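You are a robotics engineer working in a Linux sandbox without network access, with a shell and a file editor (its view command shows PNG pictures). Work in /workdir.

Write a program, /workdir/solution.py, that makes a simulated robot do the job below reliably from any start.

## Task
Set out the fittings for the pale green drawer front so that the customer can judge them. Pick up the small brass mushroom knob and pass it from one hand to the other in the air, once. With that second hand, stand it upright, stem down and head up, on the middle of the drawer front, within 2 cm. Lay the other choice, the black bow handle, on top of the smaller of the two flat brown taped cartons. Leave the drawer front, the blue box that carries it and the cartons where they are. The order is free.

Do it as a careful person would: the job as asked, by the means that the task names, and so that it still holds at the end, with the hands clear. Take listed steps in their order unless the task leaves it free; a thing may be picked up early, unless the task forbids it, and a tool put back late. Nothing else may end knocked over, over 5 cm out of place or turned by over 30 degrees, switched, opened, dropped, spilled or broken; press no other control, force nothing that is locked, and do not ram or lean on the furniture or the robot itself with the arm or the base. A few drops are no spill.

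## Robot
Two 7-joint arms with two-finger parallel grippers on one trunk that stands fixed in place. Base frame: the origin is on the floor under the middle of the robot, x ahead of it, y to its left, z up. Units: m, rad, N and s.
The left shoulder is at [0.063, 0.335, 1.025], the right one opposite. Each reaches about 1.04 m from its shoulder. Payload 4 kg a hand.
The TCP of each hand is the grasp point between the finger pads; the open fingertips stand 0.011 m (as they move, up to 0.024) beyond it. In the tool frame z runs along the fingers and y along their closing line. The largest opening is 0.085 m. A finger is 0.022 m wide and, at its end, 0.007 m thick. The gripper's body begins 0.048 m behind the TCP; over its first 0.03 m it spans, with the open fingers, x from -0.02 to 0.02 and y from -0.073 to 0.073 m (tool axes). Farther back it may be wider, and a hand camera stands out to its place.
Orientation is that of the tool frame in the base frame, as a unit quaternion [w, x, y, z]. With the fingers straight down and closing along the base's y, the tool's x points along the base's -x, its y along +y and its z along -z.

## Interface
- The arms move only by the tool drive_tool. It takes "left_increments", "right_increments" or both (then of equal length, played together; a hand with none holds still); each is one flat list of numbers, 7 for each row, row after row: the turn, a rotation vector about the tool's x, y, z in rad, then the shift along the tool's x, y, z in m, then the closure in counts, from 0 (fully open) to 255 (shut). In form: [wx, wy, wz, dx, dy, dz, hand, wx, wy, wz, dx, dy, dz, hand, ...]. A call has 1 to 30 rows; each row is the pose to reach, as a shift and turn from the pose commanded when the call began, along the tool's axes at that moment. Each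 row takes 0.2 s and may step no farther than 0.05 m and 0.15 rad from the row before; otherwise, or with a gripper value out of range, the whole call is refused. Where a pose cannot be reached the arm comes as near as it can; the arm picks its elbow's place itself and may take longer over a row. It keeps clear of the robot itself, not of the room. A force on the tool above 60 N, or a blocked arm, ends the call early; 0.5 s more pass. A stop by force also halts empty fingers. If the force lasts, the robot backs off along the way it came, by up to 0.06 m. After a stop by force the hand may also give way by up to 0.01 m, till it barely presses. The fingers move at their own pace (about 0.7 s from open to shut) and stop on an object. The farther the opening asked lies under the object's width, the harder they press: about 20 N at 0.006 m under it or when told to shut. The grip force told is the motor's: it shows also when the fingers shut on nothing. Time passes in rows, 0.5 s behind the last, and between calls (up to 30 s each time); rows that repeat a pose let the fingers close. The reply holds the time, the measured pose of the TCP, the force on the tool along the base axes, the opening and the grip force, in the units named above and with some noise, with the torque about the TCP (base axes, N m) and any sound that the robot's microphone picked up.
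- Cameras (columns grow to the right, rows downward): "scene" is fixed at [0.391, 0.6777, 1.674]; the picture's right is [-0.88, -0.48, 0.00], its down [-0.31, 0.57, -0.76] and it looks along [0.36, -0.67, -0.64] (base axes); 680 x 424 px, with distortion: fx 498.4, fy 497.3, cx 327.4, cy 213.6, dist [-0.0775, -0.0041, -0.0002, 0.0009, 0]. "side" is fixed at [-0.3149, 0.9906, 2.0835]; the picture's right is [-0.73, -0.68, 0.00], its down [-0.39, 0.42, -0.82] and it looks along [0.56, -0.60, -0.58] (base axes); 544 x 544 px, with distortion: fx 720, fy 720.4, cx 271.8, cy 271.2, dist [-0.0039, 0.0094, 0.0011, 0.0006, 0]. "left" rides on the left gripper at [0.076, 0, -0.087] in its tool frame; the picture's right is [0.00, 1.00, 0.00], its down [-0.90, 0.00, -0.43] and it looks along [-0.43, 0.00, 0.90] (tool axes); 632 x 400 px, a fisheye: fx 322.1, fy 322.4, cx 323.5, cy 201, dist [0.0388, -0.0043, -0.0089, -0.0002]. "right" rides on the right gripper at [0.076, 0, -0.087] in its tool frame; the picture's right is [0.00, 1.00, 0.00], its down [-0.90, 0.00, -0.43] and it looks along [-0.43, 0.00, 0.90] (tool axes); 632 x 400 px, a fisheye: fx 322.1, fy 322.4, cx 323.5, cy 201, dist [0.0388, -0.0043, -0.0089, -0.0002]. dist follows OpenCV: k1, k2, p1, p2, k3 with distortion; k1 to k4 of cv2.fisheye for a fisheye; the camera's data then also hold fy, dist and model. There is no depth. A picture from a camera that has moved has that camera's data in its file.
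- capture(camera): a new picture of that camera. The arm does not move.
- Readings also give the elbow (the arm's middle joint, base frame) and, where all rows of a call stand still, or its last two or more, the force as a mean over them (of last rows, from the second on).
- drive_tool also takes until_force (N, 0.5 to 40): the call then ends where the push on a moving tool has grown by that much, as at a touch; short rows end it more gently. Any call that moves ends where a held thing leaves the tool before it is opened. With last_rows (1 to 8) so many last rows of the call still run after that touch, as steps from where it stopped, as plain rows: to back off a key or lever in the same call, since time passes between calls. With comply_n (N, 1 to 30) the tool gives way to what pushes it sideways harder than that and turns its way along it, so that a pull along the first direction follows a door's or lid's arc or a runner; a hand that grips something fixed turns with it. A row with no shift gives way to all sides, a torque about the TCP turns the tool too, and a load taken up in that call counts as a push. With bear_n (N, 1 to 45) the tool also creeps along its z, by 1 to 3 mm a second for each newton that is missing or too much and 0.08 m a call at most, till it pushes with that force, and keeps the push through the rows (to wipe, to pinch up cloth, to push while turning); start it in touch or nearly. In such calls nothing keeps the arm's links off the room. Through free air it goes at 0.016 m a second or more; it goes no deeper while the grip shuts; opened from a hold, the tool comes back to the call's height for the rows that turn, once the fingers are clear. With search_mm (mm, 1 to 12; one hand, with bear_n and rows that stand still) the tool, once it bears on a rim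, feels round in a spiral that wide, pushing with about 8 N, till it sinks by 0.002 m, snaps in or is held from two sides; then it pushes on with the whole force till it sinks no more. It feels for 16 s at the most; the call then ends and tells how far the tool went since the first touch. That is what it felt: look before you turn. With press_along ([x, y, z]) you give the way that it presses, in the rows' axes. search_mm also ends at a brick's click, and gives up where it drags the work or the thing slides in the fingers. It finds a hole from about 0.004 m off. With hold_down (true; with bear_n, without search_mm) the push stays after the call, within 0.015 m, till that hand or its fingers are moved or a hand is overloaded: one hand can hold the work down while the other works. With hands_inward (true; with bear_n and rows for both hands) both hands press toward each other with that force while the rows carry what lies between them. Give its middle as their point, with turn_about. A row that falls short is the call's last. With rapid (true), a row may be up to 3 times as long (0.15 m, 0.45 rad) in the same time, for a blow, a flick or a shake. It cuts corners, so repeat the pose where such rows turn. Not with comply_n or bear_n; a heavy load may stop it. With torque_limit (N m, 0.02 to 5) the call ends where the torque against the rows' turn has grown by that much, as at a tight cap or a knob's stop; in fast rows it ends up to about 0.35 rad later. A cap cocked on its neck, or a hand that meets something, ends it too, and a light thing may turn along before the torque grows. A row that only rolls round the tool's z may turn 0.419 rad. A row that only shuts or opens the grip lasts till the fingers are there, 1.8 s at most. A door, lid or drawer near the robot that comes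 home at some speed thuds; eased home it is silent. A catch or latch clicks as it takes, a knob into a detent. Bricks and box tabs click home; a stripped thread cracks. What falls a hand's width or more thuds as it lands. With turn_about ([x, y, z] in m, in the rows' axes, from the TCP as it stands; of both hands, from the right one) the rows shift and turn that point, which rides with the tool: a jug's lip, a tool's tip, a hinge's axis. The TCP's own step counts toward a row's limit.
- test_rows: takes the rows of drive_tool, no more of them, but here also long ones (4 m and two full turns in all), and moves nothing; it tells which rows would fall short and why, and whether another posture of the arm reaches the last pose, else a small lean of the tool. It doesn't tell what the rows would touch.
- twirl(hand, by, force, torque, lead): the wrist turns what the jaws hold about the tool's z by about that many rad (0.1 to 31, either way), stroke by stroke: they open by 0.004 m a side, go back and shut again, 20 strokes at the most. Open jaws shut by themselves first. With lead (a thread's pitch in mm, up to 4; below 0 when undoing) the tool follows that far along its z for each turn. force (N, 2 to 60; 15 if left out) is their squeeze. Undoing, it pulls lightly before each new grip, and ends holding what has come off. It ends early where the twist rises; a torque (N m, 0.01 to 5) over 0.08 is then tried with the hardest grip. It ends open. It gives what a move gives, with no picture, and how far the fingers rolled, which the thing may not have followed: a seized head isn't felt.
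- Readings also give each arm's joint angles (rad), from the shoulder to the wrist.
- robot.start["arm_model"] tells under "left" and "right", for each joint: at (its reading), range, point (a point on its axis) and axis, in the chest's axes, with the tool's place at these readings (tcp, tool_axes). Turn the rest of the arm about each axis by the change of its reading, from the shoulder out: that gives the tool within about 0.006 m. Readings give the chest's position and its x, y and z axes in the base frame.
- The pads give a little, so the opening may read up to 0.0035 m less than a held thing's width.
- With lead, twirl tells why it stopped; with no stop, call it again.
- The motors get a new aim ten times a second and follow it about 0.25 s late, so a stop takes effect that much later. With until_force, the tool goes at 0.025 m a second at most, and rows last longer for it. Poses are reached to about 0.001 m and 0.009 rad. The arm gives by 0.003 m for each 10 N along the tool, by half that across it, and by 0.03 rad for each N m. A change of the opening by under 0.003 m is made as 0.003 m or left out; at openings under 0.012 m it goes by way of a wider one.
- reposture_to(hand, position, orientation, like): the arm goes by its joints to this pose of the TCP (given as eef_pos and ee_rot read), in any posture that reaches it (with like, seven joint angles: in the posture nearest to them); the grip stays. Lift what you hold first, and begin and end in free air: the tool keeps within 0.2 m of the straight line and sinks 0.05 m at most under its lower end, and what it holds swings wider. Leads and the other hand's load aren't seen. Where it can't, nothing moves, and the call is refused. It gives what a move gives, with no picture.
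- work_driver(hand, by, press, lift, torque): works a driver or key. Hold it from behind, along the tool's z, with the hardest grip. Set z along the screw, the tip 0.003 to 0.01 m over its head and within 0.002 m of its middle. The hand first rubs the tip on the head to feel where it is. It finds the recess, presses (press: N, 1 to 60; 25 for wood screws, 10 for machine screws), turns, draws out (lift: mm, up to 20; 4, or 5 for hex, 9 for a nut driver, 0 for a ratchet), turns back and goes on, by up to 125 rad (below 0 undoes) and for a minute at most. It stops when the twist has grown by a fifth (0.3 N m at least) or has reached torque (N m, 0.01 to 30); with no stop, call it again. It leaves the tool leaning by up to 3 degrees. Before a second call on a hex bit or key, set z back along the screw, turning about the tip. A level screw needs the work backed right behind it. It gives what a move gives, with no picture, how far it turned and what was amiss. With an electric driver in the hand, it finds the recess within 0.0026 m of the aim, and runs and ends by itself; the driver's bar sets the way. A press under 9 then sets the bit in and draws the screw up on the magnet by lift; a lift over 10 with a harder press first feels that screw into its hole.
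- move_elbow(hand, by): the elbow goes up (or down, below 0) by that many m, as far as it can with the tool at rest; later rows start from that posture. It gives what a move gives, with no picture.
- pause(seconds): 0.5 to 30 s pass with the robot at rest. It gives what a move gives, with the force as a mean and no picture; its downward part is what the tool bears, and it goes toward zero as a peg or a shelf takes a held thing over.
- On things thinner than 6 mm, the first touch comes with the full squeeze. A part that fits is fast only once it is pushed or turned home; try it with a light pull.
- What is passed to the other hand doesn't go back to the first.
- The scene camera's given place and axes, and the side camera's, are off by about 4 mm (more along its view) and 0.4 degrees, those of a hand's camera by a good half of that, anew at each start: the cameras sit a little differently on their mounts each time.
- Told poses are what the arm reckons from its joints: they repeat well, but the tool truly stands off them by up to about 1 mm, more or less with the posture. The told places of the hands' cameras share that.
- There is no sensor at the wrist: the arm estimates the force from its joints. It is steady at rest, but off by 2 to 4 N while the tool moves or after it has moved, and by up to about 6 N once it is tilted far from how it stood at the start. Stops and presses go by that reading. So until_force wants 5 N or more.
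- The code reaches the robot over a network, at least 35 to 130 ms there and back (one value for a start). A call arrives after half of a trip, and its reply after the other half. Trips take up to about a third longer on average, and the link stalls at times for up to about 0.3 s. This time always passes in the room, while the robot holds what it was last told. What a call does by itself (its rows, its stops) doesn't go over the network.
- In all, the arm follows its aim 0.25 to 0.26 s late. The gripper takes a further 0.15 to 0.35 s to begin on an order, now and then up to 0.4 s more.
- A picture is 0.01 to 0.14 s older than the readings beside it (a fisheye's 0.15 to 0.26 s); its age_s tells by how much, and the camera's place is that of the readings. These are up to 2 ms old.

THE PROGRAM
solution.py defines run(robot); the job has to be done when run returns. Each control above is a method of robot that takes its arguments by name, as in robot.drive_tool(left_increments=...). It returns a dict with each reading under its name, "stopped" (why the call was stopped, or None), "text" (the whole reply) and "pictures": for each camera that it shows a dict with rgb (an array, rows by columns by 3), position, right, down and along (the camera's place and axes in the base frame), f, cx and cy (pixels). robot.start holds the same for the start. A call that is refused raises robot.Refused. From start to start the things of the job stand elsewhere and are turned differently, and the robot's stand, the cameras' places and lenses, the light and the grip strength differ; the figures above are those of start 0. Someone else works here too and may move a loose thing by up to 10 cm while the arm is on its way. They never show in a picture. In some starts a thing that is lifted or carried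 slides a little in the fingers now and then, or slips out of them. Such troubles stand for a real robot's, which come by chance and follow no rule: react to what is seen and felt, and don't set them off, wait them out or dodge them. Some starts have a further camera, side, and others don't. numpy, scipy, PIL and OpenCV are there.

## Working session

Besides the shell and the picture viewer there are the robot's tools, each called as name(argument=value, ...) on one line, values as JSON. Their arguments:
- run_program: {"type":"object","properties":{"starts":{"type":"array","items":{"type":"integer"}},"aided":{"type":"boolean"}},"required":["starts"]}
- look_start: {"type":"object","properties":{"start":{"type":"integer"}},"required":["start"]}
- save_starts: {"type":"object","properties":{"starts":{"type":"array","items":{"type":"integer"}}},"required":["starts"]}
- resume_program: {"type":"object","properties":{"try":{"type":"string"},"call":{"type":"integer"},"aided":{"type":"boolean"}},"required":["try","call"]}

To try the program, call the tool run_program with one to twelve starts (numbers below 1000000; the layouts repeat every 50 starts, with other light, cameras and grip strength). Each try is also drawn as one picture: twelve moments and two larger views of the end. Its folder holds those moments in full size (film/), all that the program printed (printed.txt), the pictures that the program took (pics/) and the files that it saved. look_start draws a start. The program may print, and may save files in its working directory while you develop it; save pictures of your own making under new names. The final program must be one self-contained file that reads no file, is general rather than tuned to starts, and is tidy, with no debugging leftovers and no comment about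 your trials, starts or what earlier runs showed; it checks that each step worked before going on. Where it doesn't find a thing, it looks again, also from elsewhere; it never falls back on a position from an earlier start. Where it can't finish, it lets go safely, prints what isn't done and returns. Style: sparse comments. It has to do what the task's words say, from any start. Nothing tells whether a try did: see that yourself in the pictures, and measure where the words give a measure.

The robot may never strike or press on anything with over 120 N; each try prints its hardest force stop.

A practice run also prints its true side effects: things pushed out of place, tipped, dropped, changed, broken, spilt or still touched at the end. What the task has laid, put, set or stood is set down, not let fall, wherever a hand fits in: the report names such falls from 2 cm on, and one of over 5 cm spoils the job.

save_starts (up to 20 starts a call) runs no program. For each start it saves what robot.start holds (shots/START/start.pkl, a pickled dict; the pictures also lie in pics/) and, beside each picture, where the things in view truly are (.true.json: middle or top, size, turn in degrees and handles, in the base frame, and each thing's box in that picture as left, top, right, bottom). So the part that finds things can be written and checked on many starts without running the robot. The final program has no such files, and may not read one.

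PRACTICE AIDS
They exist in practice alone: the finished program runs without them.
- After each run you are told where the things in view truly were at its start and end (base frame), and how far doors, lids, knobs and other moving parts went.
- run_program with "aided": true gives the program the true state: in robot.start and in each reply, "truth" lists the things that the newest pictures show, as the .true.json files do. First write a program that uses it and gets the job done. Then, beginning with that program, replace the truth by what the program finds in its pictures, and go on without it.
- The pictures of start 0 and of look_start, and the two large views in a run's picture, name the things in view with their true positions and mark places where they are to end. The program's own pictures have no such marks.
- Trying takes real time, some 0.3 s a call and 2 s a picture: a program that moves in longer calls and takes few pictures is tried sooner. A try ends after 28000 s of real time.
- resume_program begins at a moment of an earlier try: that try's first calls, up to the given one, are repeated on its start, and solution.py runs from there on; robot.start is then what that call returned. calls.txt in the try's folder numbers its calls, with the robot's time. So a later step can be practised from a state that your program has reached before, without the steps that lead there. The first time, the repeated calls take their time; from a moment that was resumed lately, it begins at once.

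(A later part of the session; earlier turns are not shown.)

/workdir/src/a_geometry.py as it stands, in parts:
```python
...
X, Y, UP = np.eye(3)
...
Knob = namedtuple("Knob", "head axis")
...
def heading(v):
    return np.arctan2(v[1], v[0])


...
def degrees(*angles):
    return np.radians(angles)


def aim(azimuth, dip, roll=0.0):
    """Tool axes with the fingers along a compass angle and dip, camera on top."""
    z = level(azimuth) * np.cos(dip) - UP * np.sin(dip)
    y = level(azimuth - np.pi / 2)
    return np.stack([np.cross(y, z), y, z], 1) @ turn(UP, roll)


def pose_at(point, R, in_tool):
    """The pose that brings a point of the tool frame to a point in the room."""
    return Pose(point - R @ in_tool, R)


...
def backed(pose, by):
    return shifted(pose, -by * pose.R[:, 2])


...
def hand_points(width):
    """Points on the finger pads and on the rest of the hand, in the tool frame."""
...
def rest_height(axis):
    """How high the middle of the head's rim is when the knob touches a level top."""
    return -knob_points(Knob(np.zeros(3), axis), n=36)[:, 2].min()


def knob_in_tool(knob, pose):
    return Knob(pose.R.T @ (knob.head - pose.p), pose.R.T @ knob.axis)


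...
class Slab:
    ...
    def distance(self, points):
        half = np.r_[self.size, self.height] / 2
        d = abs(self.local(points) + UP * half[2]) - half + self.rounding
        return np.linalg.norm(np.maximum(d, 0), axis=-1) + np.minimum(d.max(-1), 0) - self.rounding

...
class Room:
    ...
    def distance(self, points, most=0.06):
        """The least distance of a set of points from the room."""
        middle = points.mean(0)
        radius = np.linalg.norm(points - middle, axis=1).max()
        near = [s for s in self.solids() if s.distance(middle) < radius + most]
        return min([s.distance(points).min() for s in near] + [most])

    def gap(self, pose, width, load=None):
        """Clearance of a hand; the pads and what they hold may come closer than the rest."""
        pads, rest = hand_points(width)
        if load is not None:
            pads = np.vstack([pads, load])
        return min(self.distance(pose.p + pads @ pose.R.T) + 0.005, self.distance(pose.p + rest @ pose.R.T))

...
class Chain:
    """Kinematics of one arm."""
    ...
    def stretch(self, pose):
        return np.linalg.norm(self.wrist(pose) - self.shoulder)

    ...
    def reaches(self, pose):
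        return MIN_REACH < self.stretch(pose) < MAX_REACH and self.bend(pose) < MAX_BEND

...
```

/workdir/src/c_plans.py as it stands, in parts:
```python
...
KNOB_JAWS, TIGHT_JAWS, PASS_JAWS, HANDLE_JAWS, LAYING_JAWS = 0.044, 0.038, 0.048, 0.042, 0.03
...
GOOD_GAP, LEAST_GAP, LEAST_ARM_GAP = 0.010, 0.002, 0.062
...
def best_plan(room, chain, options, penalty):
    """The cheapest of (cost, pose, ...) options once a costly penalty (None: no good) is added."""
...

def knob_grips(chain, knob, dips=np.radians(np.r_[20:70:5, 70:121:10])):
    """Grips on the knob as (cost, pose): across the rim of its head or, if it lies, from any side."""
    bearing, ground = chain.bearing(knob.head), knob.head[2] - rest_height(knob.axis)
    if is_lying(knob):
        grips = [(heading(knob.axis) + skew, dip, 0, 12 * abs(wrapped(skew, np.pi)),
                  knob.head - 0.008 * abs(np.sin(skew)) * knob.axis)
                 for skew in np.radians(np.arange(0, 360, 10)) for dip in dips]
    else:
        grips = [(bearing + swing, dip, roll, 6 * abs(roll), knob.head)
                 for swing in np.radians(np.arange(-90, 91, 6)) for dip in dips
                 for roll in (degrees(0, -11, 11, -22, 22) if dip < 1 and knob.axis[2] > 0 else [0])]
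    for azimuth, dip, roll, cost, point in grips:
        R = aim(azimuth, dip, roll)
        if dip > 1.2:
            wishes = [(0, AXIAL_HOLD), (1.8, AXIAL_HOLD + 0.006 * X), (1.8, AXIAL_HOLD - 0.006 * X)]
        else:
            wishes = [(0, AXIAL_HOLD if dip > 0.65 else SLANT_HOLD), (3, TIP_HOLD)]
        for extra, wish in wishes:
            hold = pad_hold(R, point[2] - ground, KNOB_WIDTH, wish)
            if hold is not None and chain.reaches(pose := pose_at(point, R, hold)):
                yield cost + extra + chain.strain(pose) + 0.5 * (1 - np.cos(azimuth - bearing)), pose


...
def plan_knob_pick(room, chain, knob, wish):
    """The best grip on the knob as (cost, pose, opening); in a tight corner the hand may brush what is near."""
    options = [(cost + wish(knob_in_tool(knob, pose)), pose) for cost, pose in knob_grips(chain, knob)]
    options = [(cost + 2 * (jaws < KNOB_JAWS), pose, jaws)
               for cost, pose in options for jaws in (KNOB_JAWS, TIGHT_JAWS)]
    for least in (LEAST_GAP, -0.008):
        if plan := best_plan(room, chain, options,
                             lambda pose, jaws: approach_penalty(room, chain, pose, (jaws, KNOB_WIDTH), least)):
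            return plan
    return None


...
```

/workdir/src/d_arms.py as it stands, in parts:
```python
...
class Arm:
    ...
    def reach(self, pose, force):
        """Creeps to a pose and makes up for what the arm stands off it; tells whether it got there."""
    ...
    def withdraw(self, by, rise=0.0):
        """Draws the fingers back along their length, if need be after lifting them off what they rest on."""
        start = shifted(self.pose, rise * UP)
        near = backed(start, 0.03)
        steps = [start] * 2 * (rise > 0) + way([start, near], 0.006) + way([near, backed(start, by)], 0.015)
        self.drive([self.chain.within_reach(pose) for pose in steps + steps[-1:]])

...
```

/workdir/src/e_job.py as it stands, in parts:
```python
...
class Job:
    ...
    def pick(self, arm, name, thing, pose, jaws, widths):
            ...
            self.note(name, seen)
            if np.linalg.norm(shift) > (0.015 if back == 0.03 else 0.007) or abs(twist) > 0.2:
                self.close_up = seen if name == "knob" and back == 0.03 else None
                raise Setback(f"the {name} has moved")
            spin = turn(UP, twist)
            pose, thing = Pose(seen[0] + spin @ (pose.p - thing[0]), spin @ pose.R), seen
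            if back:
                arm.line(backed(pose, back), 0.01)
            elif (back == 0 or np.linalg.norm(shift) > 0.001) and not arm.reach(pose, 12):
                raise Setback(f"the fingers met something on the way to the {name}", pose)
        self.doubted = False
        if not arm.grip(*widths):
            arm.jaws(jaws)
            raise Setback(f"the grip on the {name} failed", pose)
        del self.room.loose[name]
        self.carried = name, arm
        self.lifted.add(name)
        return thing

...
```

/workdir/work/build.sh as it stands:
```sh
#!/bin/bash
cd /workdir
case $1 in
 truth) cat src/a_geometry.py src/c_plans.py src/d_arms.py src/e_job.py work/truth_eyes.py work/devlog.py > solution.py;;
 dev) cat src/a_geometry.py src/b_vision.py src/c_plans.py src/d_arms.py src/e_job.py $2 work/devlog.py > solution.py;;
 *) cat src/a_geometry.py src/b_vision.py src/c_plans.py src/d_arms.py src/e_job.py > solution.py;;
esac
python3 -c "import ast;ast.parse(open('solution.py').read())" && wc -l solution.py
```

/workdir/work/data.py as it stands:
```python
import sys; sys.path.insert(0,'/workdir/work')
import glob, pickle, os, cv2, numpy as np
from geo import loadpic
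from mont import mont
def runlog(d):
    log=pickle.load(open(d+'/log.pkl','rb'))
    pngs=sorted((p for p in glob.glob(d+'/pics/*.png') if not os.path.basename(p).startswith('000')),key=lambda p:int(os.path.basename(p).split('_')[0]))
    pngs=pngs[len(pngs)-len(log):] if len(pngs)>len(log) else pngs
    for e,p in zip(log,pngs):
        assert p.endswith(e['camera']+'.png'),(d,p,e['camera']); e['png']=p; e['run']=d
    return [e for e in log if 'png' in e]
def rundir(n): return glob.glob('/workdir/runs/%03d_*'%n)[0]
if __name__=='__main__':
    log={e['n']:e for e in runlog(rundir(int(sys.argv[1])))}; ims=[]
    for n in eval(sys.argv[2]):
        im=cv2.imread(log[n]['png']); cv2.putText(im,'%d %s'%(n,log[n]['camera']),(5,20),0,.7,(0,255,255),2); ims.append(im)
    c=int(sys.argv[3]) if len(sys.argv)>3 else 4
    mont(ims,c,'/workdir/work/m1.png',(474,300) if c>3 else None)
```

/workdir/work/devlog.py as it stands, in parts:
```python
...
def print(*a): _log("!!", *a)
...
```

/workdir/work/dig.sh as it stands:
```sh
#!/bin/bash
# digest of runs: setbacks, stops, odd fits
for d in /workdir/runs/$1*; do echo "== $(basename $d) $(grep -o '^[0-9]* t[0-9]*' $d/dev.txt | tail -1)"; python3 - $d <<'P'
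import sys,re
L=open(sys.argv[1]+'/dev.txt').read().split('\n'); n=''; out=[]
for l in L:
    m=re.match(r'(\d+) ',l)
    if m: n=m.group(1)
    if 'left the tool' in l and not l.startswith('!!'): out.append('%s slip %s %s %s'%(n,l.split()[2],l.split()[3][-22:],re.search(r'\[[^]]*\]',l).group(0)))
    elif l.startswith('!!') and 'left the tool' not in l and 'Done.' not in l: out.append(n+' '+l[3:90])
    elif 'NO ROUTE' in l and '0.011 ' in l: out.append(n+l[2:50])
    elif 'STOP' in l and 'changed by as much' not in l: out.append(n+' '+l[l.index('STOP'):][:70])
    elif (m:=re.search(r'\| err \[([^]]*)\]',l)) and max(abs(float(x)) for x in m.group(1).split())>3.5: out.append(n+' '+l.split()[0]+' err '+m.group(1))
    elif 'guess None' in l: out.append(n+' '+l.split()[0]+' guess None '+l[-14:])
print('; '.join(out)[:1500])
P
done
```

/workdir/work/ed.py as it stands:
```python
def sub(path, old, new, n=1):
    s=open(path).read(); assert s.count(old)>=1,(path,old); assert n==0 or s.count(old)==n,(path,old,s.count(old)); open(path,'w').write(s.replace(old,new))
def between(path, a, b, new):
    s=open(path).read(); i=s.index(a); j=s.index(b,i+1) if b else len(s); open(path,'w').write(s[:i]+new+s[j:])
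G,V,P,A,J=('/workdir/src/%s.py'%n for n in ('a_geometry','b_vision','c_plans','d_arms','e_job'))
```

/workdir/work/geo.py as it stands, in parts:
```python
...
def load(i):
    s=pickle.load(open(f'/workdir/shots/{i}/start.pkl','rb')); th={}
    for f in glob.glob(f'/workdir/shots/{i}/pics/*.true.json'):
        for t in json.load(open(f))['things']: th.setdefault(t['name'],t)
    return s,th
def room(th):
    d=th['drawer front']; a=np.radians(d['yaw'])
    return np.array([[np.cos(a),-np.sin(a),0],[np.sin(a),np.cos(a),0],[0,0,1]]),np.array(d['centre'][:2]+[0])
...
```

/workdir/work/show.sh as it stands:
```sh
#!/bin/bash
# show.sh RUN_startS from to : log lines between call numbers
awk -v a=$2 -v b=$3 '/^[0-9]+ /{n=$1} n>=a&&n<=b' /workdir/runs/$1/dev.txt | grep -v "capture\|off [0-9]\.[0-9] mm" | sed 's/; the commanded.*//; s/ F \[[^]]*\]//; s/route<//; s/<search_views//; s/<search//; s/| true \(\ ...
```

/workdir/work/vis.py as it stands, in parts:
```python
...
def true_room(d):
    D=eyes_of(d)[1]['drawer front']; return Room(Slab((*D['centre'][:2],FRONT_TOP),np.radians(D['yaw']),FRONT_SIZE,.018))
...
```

```bash
cd /workdir/work; export OMP_NUM_THREADS=1; cat > t49.py <<'E'
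from vis import *
d='/workdir/runs/023_start24'; room=true_room(d); s=pickle.load(open(d+'/start.pkl','rb')); ch=Chain(s,'left')
knob=Knob(np.array([0.9705,0.113,0.997]),UP)
res=[]
for az,dip,roll,hz,hx in product(range(-57,-30,3),range(17,45,3),(-30,-26,-22,-11,0,22,26),(13,17,19),(-6,-3,2)):
    R=aim(np.radians(az),np.radians(dip),np.radians(roll)); p=pose_at(knob.head,R,np.array([hx,0,hz])/1e3)
    if ch.reaches(p):
        g=room.gap(p,0.038)
        if g>-0.009: res.append((min(g,*(room.gap(backed(p,b),0.038) for b in (0.01,0.02,0.045))),az,dip,roll,hz,hx,p))
for r in (-30,-26,-22,-11,0,22,26):
  for x in sorted([x for x in res if x[3]==r],key=lambda x:-x[0])[:3]:
    q=x[-1]; pts=np.vstack(hand_points(0.038)); w=q.p+pts@q.R.T
    print(np.round(x[:-1],4).tolist(),'%.3f'%ch.stretch(q),[(n,round(float(1e3*getattr(room,n).distance(w).min()),1),np.round(1e3*pts[getattr(room,n).distance(w).argmin()]).tolist()) for n in ('front','box','small')])
E
python3 t49.py; python3 - <<'E'
import cv2,numpy as np,glob,os
fs=sorted(glob.glob('/workdir/runs/023_start24/pics/*_left.png'),key=lambda f:int(os.path.basename(f).split('_')[0]))
fs=[f for f in fs if 45<=int(os.path.basename(f).split('_')[0])<=75][:6]
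ims=[]
for f in fs:
    im=cv2.resize(cv2.imread(f),(420,266)); cv2.putText(im,os.path.basename(f),(2,14),0,.5,(0,255,255),1); ims.append(im)
while len(ims)<6: ims.append(ims[0]*0)
cv2.imwrite('/tmp/m.png',np.vstack([np.hstack(ims[i:i+3]) for i in (0,3)]))
E
```

```text
[0.0011, -45.0, 32.0, -30.0, 19.0, -6.0] 0.731 [('front', 1.1, [14.0, 50.0, -27.0]), ('box', 3.0, [-14.0, 44.0, -46.0]), ('small', 5.7, [-11.0, -26.0, 22.0])]
[0.0001, -48.0, 29.0, -30.0, 17.0, -6.0] 0.733 [('front', 4.0, [14.0, 50.0, -27.0]), ('box', 0.3, [-14.0, 56.0, -42.0]), ('small', 4.4, [-11.0, -26.0, 22.0])]
[0.0, -48.0, 29.0, -30.0, 19.0, -6.0] 0.732 [('front', 5.3, [14.0, 50.0, -27.0]), ('box', 0.2, [-14.0, 56.0, -42.0]), ('small', 5.4, [-11.0, -26.0, 22.0])]
[-0.0007, -45.0, 32.0, -26.0, 19.0, -6.0] 0.730 [('front', -0.0, [14.0, 50.0, -27.0]), ('box', -0.7, [-14.0, 56.0, -42.0]), ('small', 7.0, [-11.0, -26.0, 22.0])]
[-0.0012, -45.0, 32.0, -26.0, 17.0, -6.0] 0.731 [('front', -1.2, [14.0, 50.0, -27.0]), ('box', -0.6, [-14.0, 56.0, -42.0]), ('small', 5.9, [-11.0, -26.0, 22.0])]
[-0.002, -42.0, 32.0, -26.0, 19.0, -6.0] 0.721 [('front', -2.0, [14.0, 50.0, -27.0]), ('box', -0.4, [-14.0, 56.0, -42.0]), ('small', 7.0, [-11.0, -26.0, 22.0])]
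[-0.0039, -42.0, 32.0, -22.0, 17.0, -6.0] 0.722 [('front', -3.0, [14.0, 50.0, -27.0]), ('box', -3.9, [-14.0, 56.0, -42.0]), ('small', 7.2, [-11.0, -26.0, 22.0])]
[-0.0041, -39.0, 32.0, -22.0, 19.0, -6.0] 0.712 [('front', -4.1, [14.0, 50.0, -27.0]), ('box', -3.7, [-14.0, 56.0, -42.0]), ('small', 8.3, [-11.0, -26.0, 22.0])]
[-0.0042, -42.0, 35.0, -22.0, 17.0, -3.0] 0.730 [('front', -4.1, [14.0, 53.0, -35.0]), ('box', -4.2, [-14.0, 56.0, -42.0]), ('small', 5.1, [-11.0, -26.0, 22.0])]
[-0.0081, -33.0, 38.0, -11.0, 13.0, -6.0] 0.724 [('front', -8.1, [0.0, 64.0, -64.0]), ('box', -7.4, [-14.0, 58.0, -49.0]), ('small', 8.7, [-11.0, -26.0, 22.0])]
[-0.0081, -36.0, 38.0, -11.0, 17.0, -6.0] 0.728 [('front', -8.1, [14.0, 56.0, -42.0]), ('box', -7.6, [-14.0, 58.0, -49.0]), ('small', 11.2, [-11.0, -26.0, 22.0])]
[-0.0082, -36.0, 38.0, -11.0, 13.0, -6.0] 0.731 [('front', -7.3, [14.0, 58.0, -49.0]), ('box', -8.2, [-14.0, 58.0, -49.0]), ('small', 8.7, [-11.0, -26.0, 22.0])]
[-0.0087, -54.0, 17.0, 22.0, 19.0, 2.0] 0.727 [('front', 43.4, [11.0, -19.0, 15.0]), ('box', -8.7, [14.0, 53.0, -35.0]), ('small', -4.3, [-55.0, 18.0, -86.0])]
[-0.0089, -54.0, 20.0, 22.0, 19.0, 2.0] 0.731 [('front', 43.0, [16.0, 28.0, -18.0]), ('box', -8.9, [14.0, 53.0, -35.0]), ('small', 0.5, [-11.0, 26.0, 22.0])]
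[-0.0076, -54.0, 17.0, 26.0, 19.0, 2.0] 0.727 [('front', 42.0, [11.0, -19.0, 15.0]), ('box', -7.6, [14.0, 53.0, -35.0]), ('small', -3.8, [-55.0, 18.0, -86.0])]
[-0.0077, -54.0, 20.0, 26.0, 19.0, 2.0] 0.732 [('front', 41.9, [11.0, -19.0, 7.0]), ('box', -7.7, [14.0, 53.0, -35.0]), ('small', -0.7, [-11.0, 26.0, 22.0])]
[-0.0083, -54.0, 17.0, 26.0, 17.0, 2.0] 0.728 [('front', 42.1, [11.0, -19.0, 15.0]), ('box', -8.3, [14.0, 53.0, -35.0]), ('small', -4.4, [-55.0, 18.0, -86.0])]
```

View /tmp/m.png

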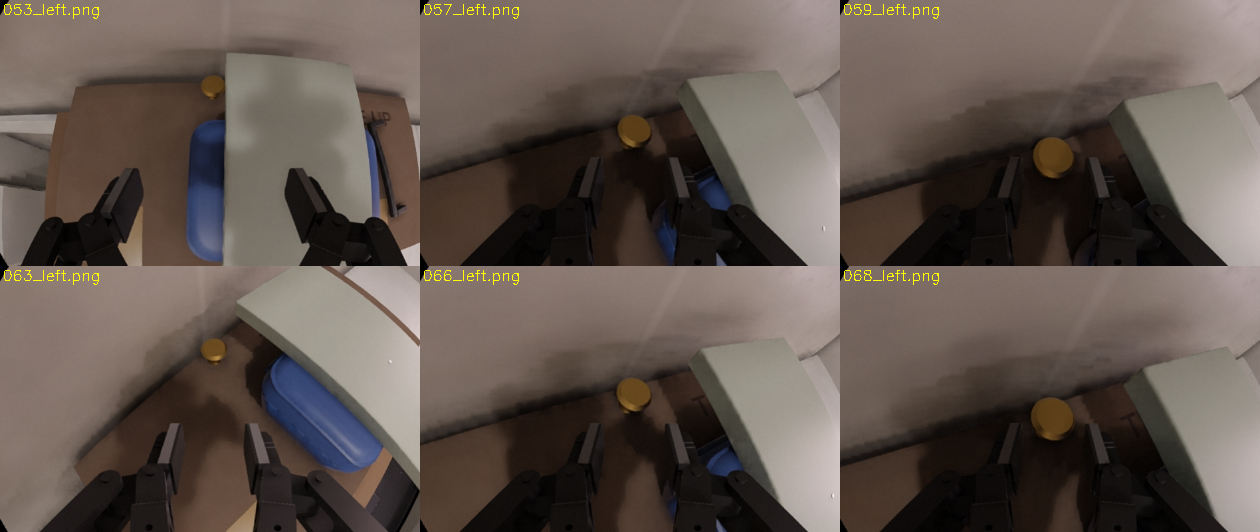

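```bash
cd /workdir/work; export OMP_NUM_THREADS=1; cp -r ../src src_v025; grep -n "knob_grips" *.py ../src/*.py | cut -c1-120; cat > e49.py <<'E'
from ed import *
sub(P,'''def knob_grips(chain, knob, dips=np.radians(np.r_[20:70:5, 70:121:10])):
    """Grips on the knob as (cost, pose): across the rim of its head or, if it lies, from any side."""
    bearing, ground = chain.bearing(knob.head), knob.head[2] - rest_height(knob.axis)
''','''def knob_grips(chain, knob, fineness):
    """Grips on the knob as (cost, pose): across the rim of its head or, if it lies, from any side."""
    bearing, ground = chain.bearing(knob.head), knob.head[2] - rest_height(knob.axis)
    dips = np.radians(np.r_[20:70:5 / fineness, 70:121:10])
    rolls = degrees(0, -11, 11, -22, 22, -26, 26)[:3 + 2 * fineness]
''')
sub(P,'np.radians(np.arange(0, 360, 10)) for dip in dips]','np.radians(np.arange(0, 360, 10 / fineness)) for dip in dips]')
sub(P,'''np.radians(np.arange(-90, 91, 6)) for dip in dips
                 for roll in (degrees(0, -11, 11, -22, 22) if dip < 1''','''np.radians(np.arange(-90, 91, 6 / fineness)) for dip in dips
                 for roll in (rolls if dip < 1''')
between(P,'''    options = [(cost + wish(knob_in_tool''','''        if plan := best_plan(room, chain, options,
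''','''    for fineness, least in ((1, LEAST_GAP), (2, -0.008)):
        grips = [(cost + wish(knob_in_tool(knob, pose)), pose) for cost, pose in knob_grips(chain, knob, fineness)]
        options = [(cost + 2 * (jaws < KNOB_JAWS), pose, jaws) for cost, pose in grips for jaws in (KNOB_JAWS, TIGHT_JAWS)]
''')
sub(J,'''and not arm.reach(pose, 12):
''','''and not arm.reach(pose, 12):
                arm.withdraw(0.07)
''')
E
python3 e49.py; cat > t50.py <<'E'
from vis import *
d='/workdir/runs/023_start24'; room=true_room(d); s=pickle.load(open(d+'/start.pkl','rb')); ch=Chain(s,'left')
for dx,dy in ((0,0),(0.001,-0.001),(-0.001,0.001),(0.001,0.002)):
    knob=Knob(np.array([0.9705+dx,0.113+dy,0.997]),UP); t=time.process_time()
    cost,pose,jaws=plan_knob_pick(room,ch,knob,giver_wish); z=pose.R[:,2]; h=knob_in_tool(knob,pose)
    print('%.1fs cost %.1f az %.0f dip %.0f roll %.0f hold %s ay %.2f stretch %.3f'%(time.process_time()-t,cost,np.degrees(heading(z)),np.degrees(-np.arcsin(z[2])),np.degrees(np.arcsin(pose.R[2,1]/np.hypot(*z[:2]))),np.round(1e3*h.head,1),h.axis[1],ch.stretch(pose)),jaws,[round(1e3*room.gap(backed(pose,b),jaws),1) for b in (0,.01,.02,.03,.045,.07)])
E
python3 t50.py
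```

```text
solution_v024.py:968:def knob_grips(chain, knob, dips=np.radians(np.r_[20:70:5, 70:121:10])):
solution_v024.py:1033:    options = [(cost + wish(knob_in_tool(knob, pose)), pose) for cost, pose in knob_grips(chain, k
../src/c_plans.py:89:def knob_grips(chain, knob, dips=np.radians(np.r_[20:70:5, 70:121:10])):
../src/c_plans.py:154:    options = [(cost + wish(knob_in_tool(knob, pose)), pose) for cost, pose in knob_grips(chain, k
7.9s cost 28.7 az -41 dip 33 roll 26 hold [-3. -0. 17.] ay 0.37 stretch 0.718 0.038 [np.float64(-3.1), np.float64(-2.7), np.float64(-3.0), np.float64(-3.0), np.float64(1.2), np.float64(10.9)]
8.0s cost 29.1 az -44 dip 33 roll 26 hold [-3. -0. 17.] ay 0.37 stretch 0.728 0.038 [np.float64(-3.1), np.float64(-2.2), np.float64(-2.3), np.float64(-2.2), np.float64(2.9), np.float64(13.2)]
8.1s cost 28.4 az -44 dip 33 roll 26 hold [-3. -0. 17.] ay 0.37 stretch 0.725 0.044 [np.float64(-3.7), np.float64(-3.6), np.float64(-3.5), np.float64(-3.4), np.float64(3.6), np.float64(11.1)]
8.1s cost 25.7 az -44 dip 33 roll 26 hold [-3. -0. 17.] ay 0.37 stretch 0.727 0.044 [np.float64(-2.5), np.float64(-2.4), np.float64(-2.3), np.float64(-1.9), np.float64(4.3), np.float64(13.1)]
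```

```bash
cd /workdir; work/build.sh dev
```

```text
1948 solution.py
```

run_program(starts=[24,74,124,174], aided=true)

```text
start 24: the program ran to its end; ended at 264 s after 127 calls; force stops 0; side effects: none; picture: runs/026_start24/film.png
truly, at the start (base frame, m): brass knob middle [0.97, 0.113, 0.988], turned -69.0 degrees; drawer front middle [0.82, 0.03, 1.058], turned 0.0 degrees; bow handle middle [0.658, -0.624, 0.876], turned 99.0 degrees; runner kit carton middle [0.858, 0.047, 0.947], turned -90.0 degrees
truly, at the end (base frame, m): brass knob middle [0.81, 0.021, 1.08], turned -106.0 degrees; drawer front middle [0.816, 0.025, 1.058], turned -2.0 degrees; bow handle middle [0.865, -0.155, 0.981], turned -167.0 degrees; runner kit carton middle [0.858, 0.047, 0.947], turned -90.0 degrees
truly, parts that move: lunch box lid turns from 0 (shut) to 105 (open) degrees: -0 at the start, -0 to -0 on the way, -0 at the end; oven mode dial turns from 0 (shut) to 120 (open) degrees: 0 at the start, 0 to 0 on the way, 0 at the end
['Setback: right hand: stopped in row 7 (right hand): the h', 'Setback: right hand: stopped in row 7 (right hand): the h', 'Done.']

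start 74: the program ran to its end; ended at 202 s after 91 calls; force stops 0; side effects: none; picture: runs/026_start74/film.png
truly, at the start (base frame, m): brass knob middle [0.97, 0.113, 0.988], turned -69.0 degrees; drawer front middle [0.82, 0.03, 1.058], turned 0.0 degrees; bow handle middle [0.658, -0.624, 0.876], turned 99.0 degrees; runner kit carton middle [0.858, 0.047, 0.947], turned -90.0 degrees
truly, at the end (base frame, m): brass knob middle [0.813, 0.021, 1.08], turned -95.0 degrees; drawer front middle [0.82, 0.024, 1.058], turned -1.0 degrees; bow handle middle [0.863, -0.151, 0.981], turned -167.0 degrees; runner kit carton middle [0.858, 0.047, 0.947], turned -90.0 degrees
truly, parts that move: lunch box lid turns from 0 (shut) to 105 (open) degrees: -0 at the start, -0 to -0 on the way, -0 at the end; oven mode dial turns from 0 (shut) to 120 (open) degrees: 0 at the start, 0 to 0 on the way, 0 at the end; oven temperature dial turns from 0 (shut) to 270 (open) degrees: 0 at the start, 0 to 0 on the way, 0 at the end
['Done.']

start 124: the program ran to its end; ended at 507 s after 235 calls; force stops 0; side effects: front knob tipped; front knob was dropped, not set down; picture: runs/026_start124/film.png
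truly, at the start (base frame, m): brass knob middle [0.97, 0.113, 0.988], turned -69.0 degrees; drawer front middle [0.82, 0.03, 1.058], turned 0.0 degrees; bow handle middle [0.658, -0.624, 0.876], turned 99.0 degrees; runner kit carton middle [0.858, 0.047, 0.947], turned -90.0 degrees
truly, at the end (base frame, m): brass knob middle [0.752, -0.094, 0.766], turned 108.0 degrees; drawer front middle [0.817, 0.024, 1.058], turned -2.0 degrees; bow handle middle [0.864, -0.152, 0.981], turned -166.0 degrees; runner kit carton middle [0.858, 0.047, 0.947], turned -90.0 degrees
truly, parts that move: lunch box lid turns from 0 (shut) to 105 (open) degrees: -0 at the start, -0 to -0 on the way, -0 at the end; oven mode dial turns from 0 (shut) to 120 (open) degrees: 0 at the start, 0 to 0 on the way, 0 at the end; oven temperature dial turns from 0 (shut) to 270 (open) degrees: 0 at the start, 0 to 0 on the way, 0 at the end
['Setback: right hand: stopped in row 14 (right hand): the ', 'Setback: left hand: stopped in row 11 (left hand): the he', 'Setback: left hand: stopped in row 4 (left hand): the hel', 'Setback: the knob was not found', 'Not done: the knob was not passed and stood on the drawer']

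start 174: the program ran to its end; ended at 265 s after 133 calls; force stops 0; side effects: none; picture: runs/026_start174/film.png
truly, at the start (base frame, m): brass knob middle [0.97, 0.113, 0.988], turned -69.0 degrees; drawer front middle [0.82, 0.03, 1.058], turned 0.0 degrees; bow handle middle [0.658, -0.624, 0.876], turned 99.0 degrees; runner kit carton middle [0.858, 0.047, 0.947], turned -90.0 degrees
truly, at the end (base frame, m): brass knob middle [0.811, 0.019, 1.08], turned -35.0 degrees; drawer front middle [0.817, 0.024, 1.058], turned -2.0 degrees; bow handle middle [0.863, -0.154, 0.981], turned -167.0 degrees; runner kit carton middle [0.858, 0.047, 0.947], turned -89.0 degrees
truly, parts that move: lunch box lid turns from 0 (shut) to 105 (open) degrees: -0 at the start, -0 to -0 on the way, -0 at the end
['Done.']
```

```bash
cd /workdir; work/dig.sh 026; work/show.sh 026_start124 62 118 200 | grep -v "measured"
```

```text
== 026_start124 235 t507
9 spot_knob err 16.3  1.8 -0.5; 10 spot_handle err 4.1 4.1 0. ; 25 slip R route<go<carry [0.702, -0.372, 0.972]; 86 slip L route<go<carry [0.745, 0.113, 1.126]; 102 slip L route<go<carry [0.689, 0.179, 1.018]; 231 Setback: the knob was not found; 235 Not done: the knob was not passed and stood on the drawer front.
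== 026_start174 133 t264
9 spot_knob err 14.3  1.2 -0.5; 10 spot_handle err -0.2  4.7  0. ; 83 spot_knob guess None 0 [[0.0, 0.0]]; 86 spot_held_knob guess None ], [0.0, 0.0]]
== 026_start24 127 t264
9 spot_knob err 17.2  0.1 -0.5; 25 slip R route<go<carry [0.686, -0.479, 0.948]; 41 slip R route<go<carry [0.724, -0.423, 0.972]
== 026_start74 91 t202
9 spot_knob err 14.5  2.1 -0.5; 10 spot_handle err 4.1 8.2 0. 
62 t124 L grip<pick<pick_knob 2 [0.962, 0.121, 1.01] q [-0.0, 1.2, -0.5, 0.4, -0.2, 0.8, 0.4] w29.2   
   spot_held_knob guess at [0.97  0.113 0.991] tilt 0 az -131 hold [-2.7 -0.4 13.7] a35 ay0.37 | err [-0.4  1.3  3. ] T[0.97, 0.112, 0.988] tilt 1 yaw -69.0 [[0.88, 0.79], [0.87, 0.82]]
64 t126 L line<carry<set_down 7 [0.956, 0.139, 1.026] q [-0.1, 1.2, -0.5, 0.4, -0.2, 0.8, 0.4] w29.2   
65 t132 L go<carry 23 [0.688, 0.193, 0.97] q [-0.7, 0.9, -1.1, 1.8, -0.3, 0.1, 0.8] w28.9   
   spot_held_knob guess at [0.695 0.184 0.948] tilt 0 az -133 hold [-4.5 -0.5 16.4] a35 ay0.37 | err [ 0.  -0.3  0.1] T[0.695, 0.184, 0.948] tilt 5 yaw -72.0 [[0.91, 0.82], [0.99, 0.83]]
67 t135 L touch<lower<set_down 9 [0.688, 0.193, 0.954] q [-0.7, 0.9, -1.1, 1.8, -0.3, 0.0, 0.8] w28.9   
68 t137 L jaws<lower<set_down 1 [0.688, 0.193, 0.954] q [-0.7, 0.9, -1.1, 1.8, -0.3, 0.0, 0.8] w43.2   
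69 t139 L withdraw<lower<set_down 11 [0.646, 0.234, 0.996] q [-0.9, 0.8, -1.2, 1.9, -0.3, 0.1, 0.8] w43.2   
70 t141 L go<look_at 6 [0.602, 0.275, 1.041] q [-0.9, 0.5, -1.1, 1.8, -0.1, 0.6, 0.9] w43.2   
   spot_knob  at [0.697 0.187 0.933] tilt 0 az 0 | err [0.9 0.5 0. ] T[0.696, 0.186, 0.933] tilt 0 yaw -72.0 [[0.95, 1.0]]
72 t146 L go<pick 10 [0.697, 0.186, 1.023] q [0.2, 1.0, -0.3, 0.4, 0.3, 1.8, -0.3] w43.2   cpu 1.8
   spot_knob guess at [0.697 0.187 0.933] tilt 0 az 0 | err [0.6 1.2 0. ] T[0.696, 0.186, 0.933] tilt 0 yaw -72.0 [[1.04, 1.0]]
74 t148 L line<pick<pick_knob 6 [0.696, 0.188, 0.983] q [0.1, 1.0, -0.3, 0.6, 0.3, 1.6, -0.3] w43.2   
   spot_knob guess at [0.696 0.186 0.933] tilt 0 az 0 | err [0.4 0.4 0. ] T[0.696, 0.186, 0.933] tilt 0 yaw -72.0 [[0.96, 0.8]]
76 t151 L touch<reach<pick<pick_knob 9 [0.696, 0.186, 0.953] q [0.1, 1.0, -0.3, 0.7, 0.3, 1.5, -0.3] w43.2   
   spot_knob guess at [0.696 0.186 0.933] tilt 0 az 0 | err [-0.2  0.3  0. ] T[0.696, 0.186, 0.933] tilt 0 yaw -72.0 [[1.1, 0.49]]
78 t153 L jaws<grip<pick<pick_knob 1 [0.696, 0.186, 0.953] q [0.1, 1.0, -0.3, 0.7, 0.3, 1.5, -0.3] w31.6   
79 t154 L grip<pick<pick_knob 2 [0.696, 0.186, 0.953] q [0.1, 1.0, -0.3, 0.7, 0.3, 1.5, -0.3] w31.6   
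   spot_held_knob guess at [0.694 0.187 0.931] tilt 0 az -108 hold [-2.2 -0.1 13. ] a90 ay-0.00 | err [-2.3  0.6 -2. ] T[0.696, 0.186, 0.933] tilt 0 yaw -72.0 [[0.97, 0.38], [1.03, 0.45]]
81 t156 R jaws<pass_knob 1 [0.478, -0.395, 1.305] q [-0.1, -0.4, 0.0, 1.8, -0.0, 0.7, 0.0] w47.9   
82 t158 R pass_knob 6 [0.617, -0.415, 1.224] q [-0.1, 0.1, 0.0, 1.4, -0.0, 0.9, 0.0] w47.9   
83 t162 R pass_knob 13 [0.711, -0.014, 1.153] q [1.1, 0.5, 1.0, 1.8, 0.7, -0.5, -0.2] w47.9   
85 t163 L line<carry<pass_knob 5 [0.696, 0.186, 0.971] q [0.1, 0.9, -0.3, 0.6, 0.3, 1.6, -0.3] w31.6   
86 t166 L go<carry 17 [0.745, 0.113, 1.126] q [0.1, 0.9, -0.5, 0.4, 0.2, 1.5, 0.1] w0.0 STOP stopped in row 11 (left hand): the held thing left the tool
!! Setback: left hand: stopped in row 11 (left hand): the held thing left the tool
88 t169 L jaws<look_at<examine<sightings 1 [0.745, 0.113, 1.126] q [0.1, 0.9, -0.5, 0.4, 0.2, 1.5, 0.1] w43.5   
89 t174 R rest<go 15 [0.476, -0.395, 1.303] q [2.5, 0.4, 3.0, 1.8, -0.4, 0.8, 0.4] w47.9   
90 t183 R unwind<rest<go<look_at<examine<sightings 0 [0.478, -0.395, 1.305] q [-0.2, -0.4, 0.0, 1.8, -0.0, 0.7, 0.0] w47.9   
91 t186 L go<look_at 8 [0.618, 0.152, 1.086] q [-0.0, 0.2, -0.4, 1.8, 0.2, 0.3, -0.2] w43.5   
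   spot_knob  at [0.744 0.115 0.987] tilt 73 az -96 | err [ 0.6  1.2 -0.5] T[0.743, 0.114, 0.988] tilt 72 yaw -101.0 [[0.79, 1.0]]
93 t190 L go<pick 8 [0.699, 0.178, 1.018] q [-0.9, 1.3, -1.4, 1.7, 0.5, 0.3, 0.8] w43.5   cpu 1.8
   spot_knob guess at [0.743 0.114 0.987] tilt 72 az -97 | err [ 0.2 -0.4 -0.5] T[0.743, 0.114, 0.988] tilt 72 yaw -101.0 [[0.73, 1.0]]
95 t192 L line<pick<pick_knob 6 [0.72, 0.145, 1.004] q [-0.8, 1.3, -1.4, 1.6, 0.5, 0.3, 0.8] w43.5   
   spot_knob guess at [0.743 0.114 0.987] tilt 72 az -96 | err [ 0.2 -0.2 -0.5] T[0.743, 0.114, 0.988] tilt 72 yaw -101.0 [[0.7, 1.0]]
97 t195 L touch<reach<pick<pick_knob 9 [0.735, 0.121, 0.994] q [-0.7, 1.3, -1.4, 1.6, 0.5, 0.2, 0.8] w43.5   
   spot_knob guess at [0.743 0.114 0.988] tilt 73 az -95 | err [-0.2 -0.2 -0.5] T[0.743, 0.114, 0.988] tilt 72 yaw -101.0 [[0.71, 1.0]]
99 t197 L jaws<grip<pick<pick_knob 1 [0.735, 0.121, 0.994] q [-0.7, 1.3, -1.4, 1.6, 0.5, 0.2, 0.8] w32.3   
100 t198 L grip<pick<pick_knob 2 [0.735, 0.121, 0.994] q [-0.7, 1.3, -1.4, 1.6, 0.5, 0.2, 0.8] w32.3   
101 t200 L line<carry<set_down 5 [0.735, 0.122, 1.012] q [-0.7, 1.2, -1.4, 1.6, 0.5, 0.2, 0.8] w32.3   
102 t202 L go<carry 9 [0.689, 0.179, 1.018] q [-0.9, 1.1, -1.3, 1.8, 0.5, 0.1, 0.7] w0.0 STOP stopped in row 4 (left hand): the held thing left the tool
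!! Setback: left hand: stopped in row 4 (left hand): the held thing left the tool
104 t204 L jaws<look_at<examine<sightings 1 [0.689, 0.179, 1.018] q [-0.9, 1.1, -1.4, 1.8, 0.5, 0.1, 0.7] w43.5   
105 t209 L go<look_at 14 [0.578, 0.1, 1.029] q [0.7, 0.5, -0.2, 1.6, -2.1, -1.1, 1.2] w43.5   
   spot_knob  None T[0.752, -0.094, 0.766] tilt 72 yaw 108.0 [[0.32, 0.18]]
   spot_knob  None T[0.752, -0.094, 0.766] tilt 72 yaw 108.0 [[0.35, 0.5]]
   spot_knob  None T[0.752, -0.094, 0.766] tilt 72 yaw 108.0 [[0.53, 0.49]]
   spot_knob  None T[0.752, -0.094, 0.766] tilt 72 yaw 108.0 [[0.55, 1.0]]
   spot_knob  None  [[0.47, 1.0]]
111 t217 L go<look_at 16 [0.606, 0.355, 1.028] q [-1.0, 0.6, -0.9, 1.6, -0.4, 0.8, 1.5] w43.5   
   spot_knob  None  [[0.14, 0.38]]
113 t221 L go<look_at 8 [0.722, 0.233, 1.083] q [0.2, 0.4, 0.1, 1.6, -0.1, 0.4, 0.1] w43.5   
   spot_knob  None  [[0.3, 0.52]]
115 t224 L go<look_at 9 [0.498, 0.257, 0.953] q [0.2, 0.3, 0.1, 1.9, -0.0, 0.8, 0.1] w43.5   
   spot_knob  None T[0.752, -0.094, 0.766] tilt 72 yaw 108.0 [[0.32, 0.64]]
117 t228 L go<look_at 12 [0.682, 0.007, 1.175] q [0.9, 0.5, 0.3, 1.0, 0.5, 1.0, -0.9] w43.5   
   spot_knob  None  [[0.59, 0.38]]
```

```bash
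cd /workdir; work/show.sh 026_start174 44 100 200 | grep -v "measured"
```

```text
44 t93 L grip<pick<pick_knob 2 [0.961, 0.12, 1.011] q [-0.0, 1.2, -0.4, 0.4, -0.3, 0.8, 0.4] w26.3   
   spot_held_knob guess at [0.972 0.113 0.993] tilt 0 az 134 hold [-0.3 -2.  15.6] a35 ay0.37 | err [1.6 1.6 2.5] T[0.97, 0.111, 0.99] tilt 16 yaw -64.0 [[0.67, 0.64], [0.71, 0.65]]
46 t96 L line<carry<set_down 7 [0.956, 0.139, 1.026] q [-0.0, 1.2, -0.4, 0.4, -0.3, 0.8, 0.4] w26.3   
47 t102 L go<carry 23 [0.686, 0.194, 0.969] q [-0.7, 0.9, -1.0, 1.8, -0.5, 0.2, 1.0] w26.3   
   spot_held_knob guess at [0.694 0.182 0.947] tilt 0 az 60 hold [-4.1  0.3 19.4] a35 ay0.37 | err [-0.1 -2.9 -2. ] T[0.694, 0.185, 0.949] tilt 16 yaw -71.0 [[0.71, 0.7], [0.74, 0.69]]
   spot_held_knob guess at [0.694 0.182 0.948] tilt 7 az -100 hold [-4.   1.5 19.5] a32 ay0.48 | err [-0.4 -2.7 -1.4] T[0.694, 0.185, 0.949] tilt 16 yaw -71.0 [[0.7, 0.7], [0.85, 0.73]]
50 t109 L go<carry 23 [0.697, 0.373, 0.972] q [-0.1, 1.0, 0.1, 0.5, -0.3, 1.7, -1.1] w26.3   
   spot_held_knob guess at [0.687 0.361 0.951] tilt 75 az 31 hold [-4.2  0.5 19.4] a31 ay0.61 | err [-0.6 -0.1 -0.9] T[0.688, 0.361, 0.952] tilt 76 yaw -32.0 [[0.95, 0.71], [1.08, 0.71]]
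52 t112 L touch<lower<set_down 10 [0.698, 0.372, 0.952] q [-0.1, 1.0, 0.1, 0.6, -0.3, 1.7, -1.0] w26.3   
53 t113 L jaws<lower<set_down 1 [0.698, 0.372, 0.95] q [-0.1, 1.0, 0.1, 0.6, -0.3, 1.7, -1.1] w44.4   
54 t116 L withdraw<lower<set_down 11 [0.702, 0.386, 1.023] q [-0.2, 1.0, 0.1, 0.2, -0.3, 1.9, -1.1] w44.4   
55 t119 L go<look_at 11 [0.59, 0.3, 1.041] q [0.7, 0.3, 0.4, 1.8, 0.8, 0.7, -1.4] w44.4   
   spot_knob  at [0.687 0.363 0.932] tilt 73 az 33 | err [ 0.6  0.2 -0.5] T[0.686, 0.363, 0.933] tilt 72 yaw -35.0 [[0.86, 1.0]]
57 t122 L go<pick 4 [0.641, 0.334, 0.989] q [0.7, 0.5, 0.6, 1.9, 1.1, 0.4, -1.8] w44.4   
   spot_knob guess at [0.687 0.363 0.932] tilt 72 az 34 | err [ 0.6  0.3 -0.5] T[0.686, 0.363, 0.933] tilt 72 yaw -35.0 [[0.86, 1.0]]
59 t124 L line<pick<pick_knob 6 [0.667, 0.351, 0.963] q [0.7, 0.6, 0.6, 1.9, 1.1, 0.3, -1.8] w44.4   
   spot_knob guess at [0.687 0.364 0.932] tilt 73 az 34 | err [ 0.5  0.6 -0.5] T[0.686, 0.363, 0.933] tilt 72 yaw -35.0 [[0.83, 1.0]]
61 t127 L touch<reach<pick<pick_knob 9 [0.687, 0.363, 0.944] q [0.6, 0.6, 0.6, 1.8, 1.1, 0.3, -1.9] w44.4   
   spot_knob guess at [0.687 0.363 0.932] tilt 73 az 34 | err [ 0.9  0.3 -0.5] T[0.686, 0.363, 0.933] tilt 72 yaw -35.0 [[0.72, 1.0]]
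63 t129 L jaws<grip<pick<pick_knob 1 [0.687, 0.363, 0.944] q [0.6, 0.6, 0.6, 1.8, 1.1, 0.3, -1.9] w31.1   
64 t130 L grip<pick<pick_knob 2 [0.687, 0.363, 0.944] q [0.6, 0.6, 0.6, 1.8, 1.1, 0.3, -1.9] w31.1   
   spot_held_knob guess at [0.687 0.363 0.932] tilt 73 az 34 hold [-0.9 -0.1 12.1] a-32 ay0.00 | err [0.7 0.5 0.5] T[0.686, 0.363, 0.932] tilt 72 yaw -34.0 [[0.75, 0.87], [0.8, 0.88]]
66 t132 L line<carry<set_down 5 [0.686, 0.363, 0.962] q [0.6, 0.6, 0.6, 1.8, 1.1, 0.3, -1.8] w31.1   
67 t135 L go<carry 10 [0.69, 0.325, 0.962] q [0.4, 0.7, 1.0, 1.9, 1.4, -1.0, -1.2] w31.1   
   spot_held_knob guess at [0.69  0.325 0.951] tilt 74 az -25 hold [-0.8 -0.2 12.2] a-32 ay0.00 | err [ 1.2 -0.1 -0.2] T[0.689, 0.325, 0.951] tilt 74 yaw -95.0 [[0.74, 0.88], [0.75, 0.87]]
69 t138 L touch<lower<set_down 10 [0.69, 0.324, 0.944] q [0.4, 0.7, 0.9, 1.9, 1.4, -1.0, -1.2] w31.1   
70 t139 L jaws<lower<set_down 1 [0.69, 0.324, 0.944] q [0.4, 0.7, 0.9, 1.9, 1.4, -1.0, -1.2] w44.0   
71 t142 L withdraw<lower<set_down 11 [0.642, 0.346, 0.994] q [0.4, 0.5, 1.0, 2.0, 1.5, -1.0, -1.2] w44.0   
72 t144 L go<look_at 4 [0.588, 0.387, 1.042] q [0.4, 0.4, 1.1, 1.8, 1.9, -1.2, -1.4] w44.0   
   spot_knob  at [0.689 0.325 0.932] tilt 72 az -25 | err [ 0.3 -0.  -0.5] T[0.689, 0.325, 0.933] tilt 72 yaw -93.0 [[0.89, 1.0]]
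74 t148 L go<pick 9 [0.704, 0.32, 1.016] q [0.2, 1.1, 1.1, 0.2, 2.2, -2.0, -2.8] w44.0   cpu 1.6
75 t153 L rest<pick 12 [0.479, 0.395, 1.305] q [1.7, 0.6, 2.7, 1.8, 2.1, -1.2, -2.2] w44.0   
76 t163 L unwind<rest<pick<pick_knob 0 [0.478, 0.397, 1.305] q [-0.1, -0.4, 0.0, 1.8, -0.0, 0.7, 0.0] w44.0   
77 t165 L go<pick 6 [0.617, 0.417, 1.224] q [-0.1, 0.1, 0.0, 1.4, -0.0, 0.9, 0.0] w44.0   
78 t168 L go<pick 9 [0.703, 0.32, 1.015] q [0.0, 1.0, -0.0, 0.2, 0.0, 1.9, 0.3] w44.0   
   spot_knob guess at [0.689 0.326 0.932] tilt 73 az -25 | err [-0.4  0.5 -0.5] T[0.689, 0.325, 0.933] tilt 72 yaw -93.0 [[0.79, 0.78]]
80 t170 L line<pick<pick_knob 6 [0.696, 0.322, 0.976] q [0.0, 1.1, 0.0, 0.2, 0.0, 2.0, 0.2] w44.0   
   spot_knob guess at [0.689 0.325 0.932] tilt 73 az -25 | err [ 0.5 -0.1 -0.5] T[0.689, 0.325, 0.933] tilt 72 yaw -93.0 [[0.85, 0.47]]
82 t173 L touch<reach<pick<pick_knob 9 [0.692, 0.323, 0.947] q [0.0, 1.1, -0.0, 0.4, 0.0, 1.8, 0.2] w44.0   
   spot_knob guess None T[0.689, 0.325, 0.933] tilt 72 yaw -93.0 [[0.0, 0.0]]
84 t175 L jaws<grip<pick<pick_knob 1 [0.692, 0.323, 0.947] q [0.0, 1.1, -0.0, 0.4, 0.0, 1.8, 0.2] w31.1   
85 t176 L grip<pick<pick_knob 2 [0.692, 0.323, 0.947] q [0.0, 1.1, -0.0, 0.4, 0.0, 1.8, 0.2] w31.1   
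   spot_held_knob guess None T[0.689, 0.325, 0.932] tilt 73 yaw -92.0 [[0.0, 0.0], [0.0, 0.0]]
87 t178 L line<carry<set_down 5 [0.692, 0.323, 0.964] q [0.0, 1.1, -0.0, 0.3, 0.0, 1.9, 0.2] w31.1   
88 t182 L go<carry 14 [0.685, 0.316, 0.961] q [1.0, 0.8, 1.1, 1.9, 0.3, 0.2, -1.4] w31.1   
   spot_held_knob guess at [0.694 0.324 0.952] tilt 8 az 38 hold [ 7.7 -0.2 10.6] a28 ay0.17 | err [-0.   0.4  0.4] T[0.694, 0.324, 0.952] tilt 8 yaw 0.0 [[0.93, 0.8], [0.92, 0.81]]
90 t184 L touch<lower<set_down 10 [0.686, 0.317, 0.945] q [1.0, 0.9, 1.1, 1.9, 0.2, 0.1, -1.4] w31.1 STOP stopped in row 10 (left hand): force
92 t187 L jaws<lower<set_down 1 [0.686, 0.316, 0.946] q [1.0, 0.9, 1.1, 1.9, 0.2, 0.1, -1.4] w43.7   
93 t189 L withdraw<lower<set_down 11 [0.638, 0.284, 0.99] q [1.2, 0.8, 1.2, 1.9, 0.3, 0.2, -1.4] w43.7   
94 t192 L go<look_at 9 [0.587, 0.325, 1.062] q [0.0, 0.2, 0.0, 1.8, -0.0, 0.6, 0.1] w43.7   
   spot_knob  at [0.692 0.325 0.933] tilt 0 az 0 | err [-0.1  1.1  0. ] T[0.692, 0.324, 0.933] tilt 0 yaw 2.0 [[0.91, 1.0]]
96 t196 L go<pick 6 [0.691, 0.326, 1.022] q [0.0, 0.9, 0.1, 0.6, -0.1, 1.7, 0.0] w43.7   cpu 1.8
   spot_knob guess at [0.692 0.325 0.933] tilt 0 az 0 | err [-0.   0.6  0. ] T[0.692, 0.324, 0.933] tilt 0 yaw 2.0 [[1.05, 1.0]]
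98 t198 L line<pick<pick_knob 6 [0.692, 0.325, 0.983] q [0.0, 0.8, 0.1, 0.8, -0.1, 1.5, 0.0] w43.7   
   spot_knob guess at [0.692 0.325 0.933] tilt 0 az 0 | err [0.3 1.  0. ] T[0.692, 0.324, 0.933] tilt 0 yaw 2.0 [[1.0, 0.83]]
100 t201 L touch<reach<pick<pick_knob 9 [0.692, 0.325, 0.953] q [0.0, 0.9, 0.1, 0.8, -0.1, 1.5, 0.0] w43.7   
```

```bash
cd /workdir/work; export OMP_NUM_THREADS=1; cat > e50.py <<'E'
from ed import *
sub(P,'''    rolls = degrees(0, -11, 11, -22, 22, -26, 26)[:3 + 2 * fineness]
''','')
sub(P,'(rolls if dip < 1','(degrees(0, -11, 11, -22, 22) if dip < 1')
sub(P,'''        options = [(cost + 2 * (jaws < KNOB_JAWS), pose, jaws) for cost, pose in grips for jaws in (KNOB_JAWS, TIGHT_JAWS)]
''','''        options = [(cost + 2 * (jaws < KNOB_JAWS), pose, jaws)
                   for cost, pose in grips for jaws in (KNOB_JAWS, TIGHT_JAWS)]
''')
E
python3 e50.py; python3 t50.py; cd ..; work/build.sh dev
```

```text
6.1s cost 33.0 az -41 dip 35 roll 22 hold [-3. -0. 17.] ay 0.31 stretch 0.726 0.038 [np.float64(-5.1), np.float64(-3.8), np.float64(-3.7), np.float64(-3.3), np.float64(1.4), np.float64(11.2)]
6.3s cost 33.0 az -41 dip 33 roll 22 hold [-3. -0. 17.] ay 0.32 stretch 0.719 0.044 [np.float64(-6.0), np.float64(-5.9), np.float64(-5.8), np.float64(-5.4), np.float64(-1.3), np.float64(8.1)]
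6.4s cost 32.0 az -41 dip 35 roll 22 hold [-3. -0. 17.] ay 0.31 stretch 0.725 0.038 [np.float64(-4.7), np.float64(-4.6), np.float64(-4.4), np.float64(-3.8), np.float64(1.6), np.float64(10.8)]
6.3s cost 29.0 az -41 dip 35 roll 22 hold [-3.  0. 17.] ay 0.31 stretch 0.727 0.038 [np.float64(-3.2), np.float64(-3.0), np.float64(-3.0), np.float64(-2.7), np.float64(2.2), np.float64(12.6)]
1948 solution.py
```

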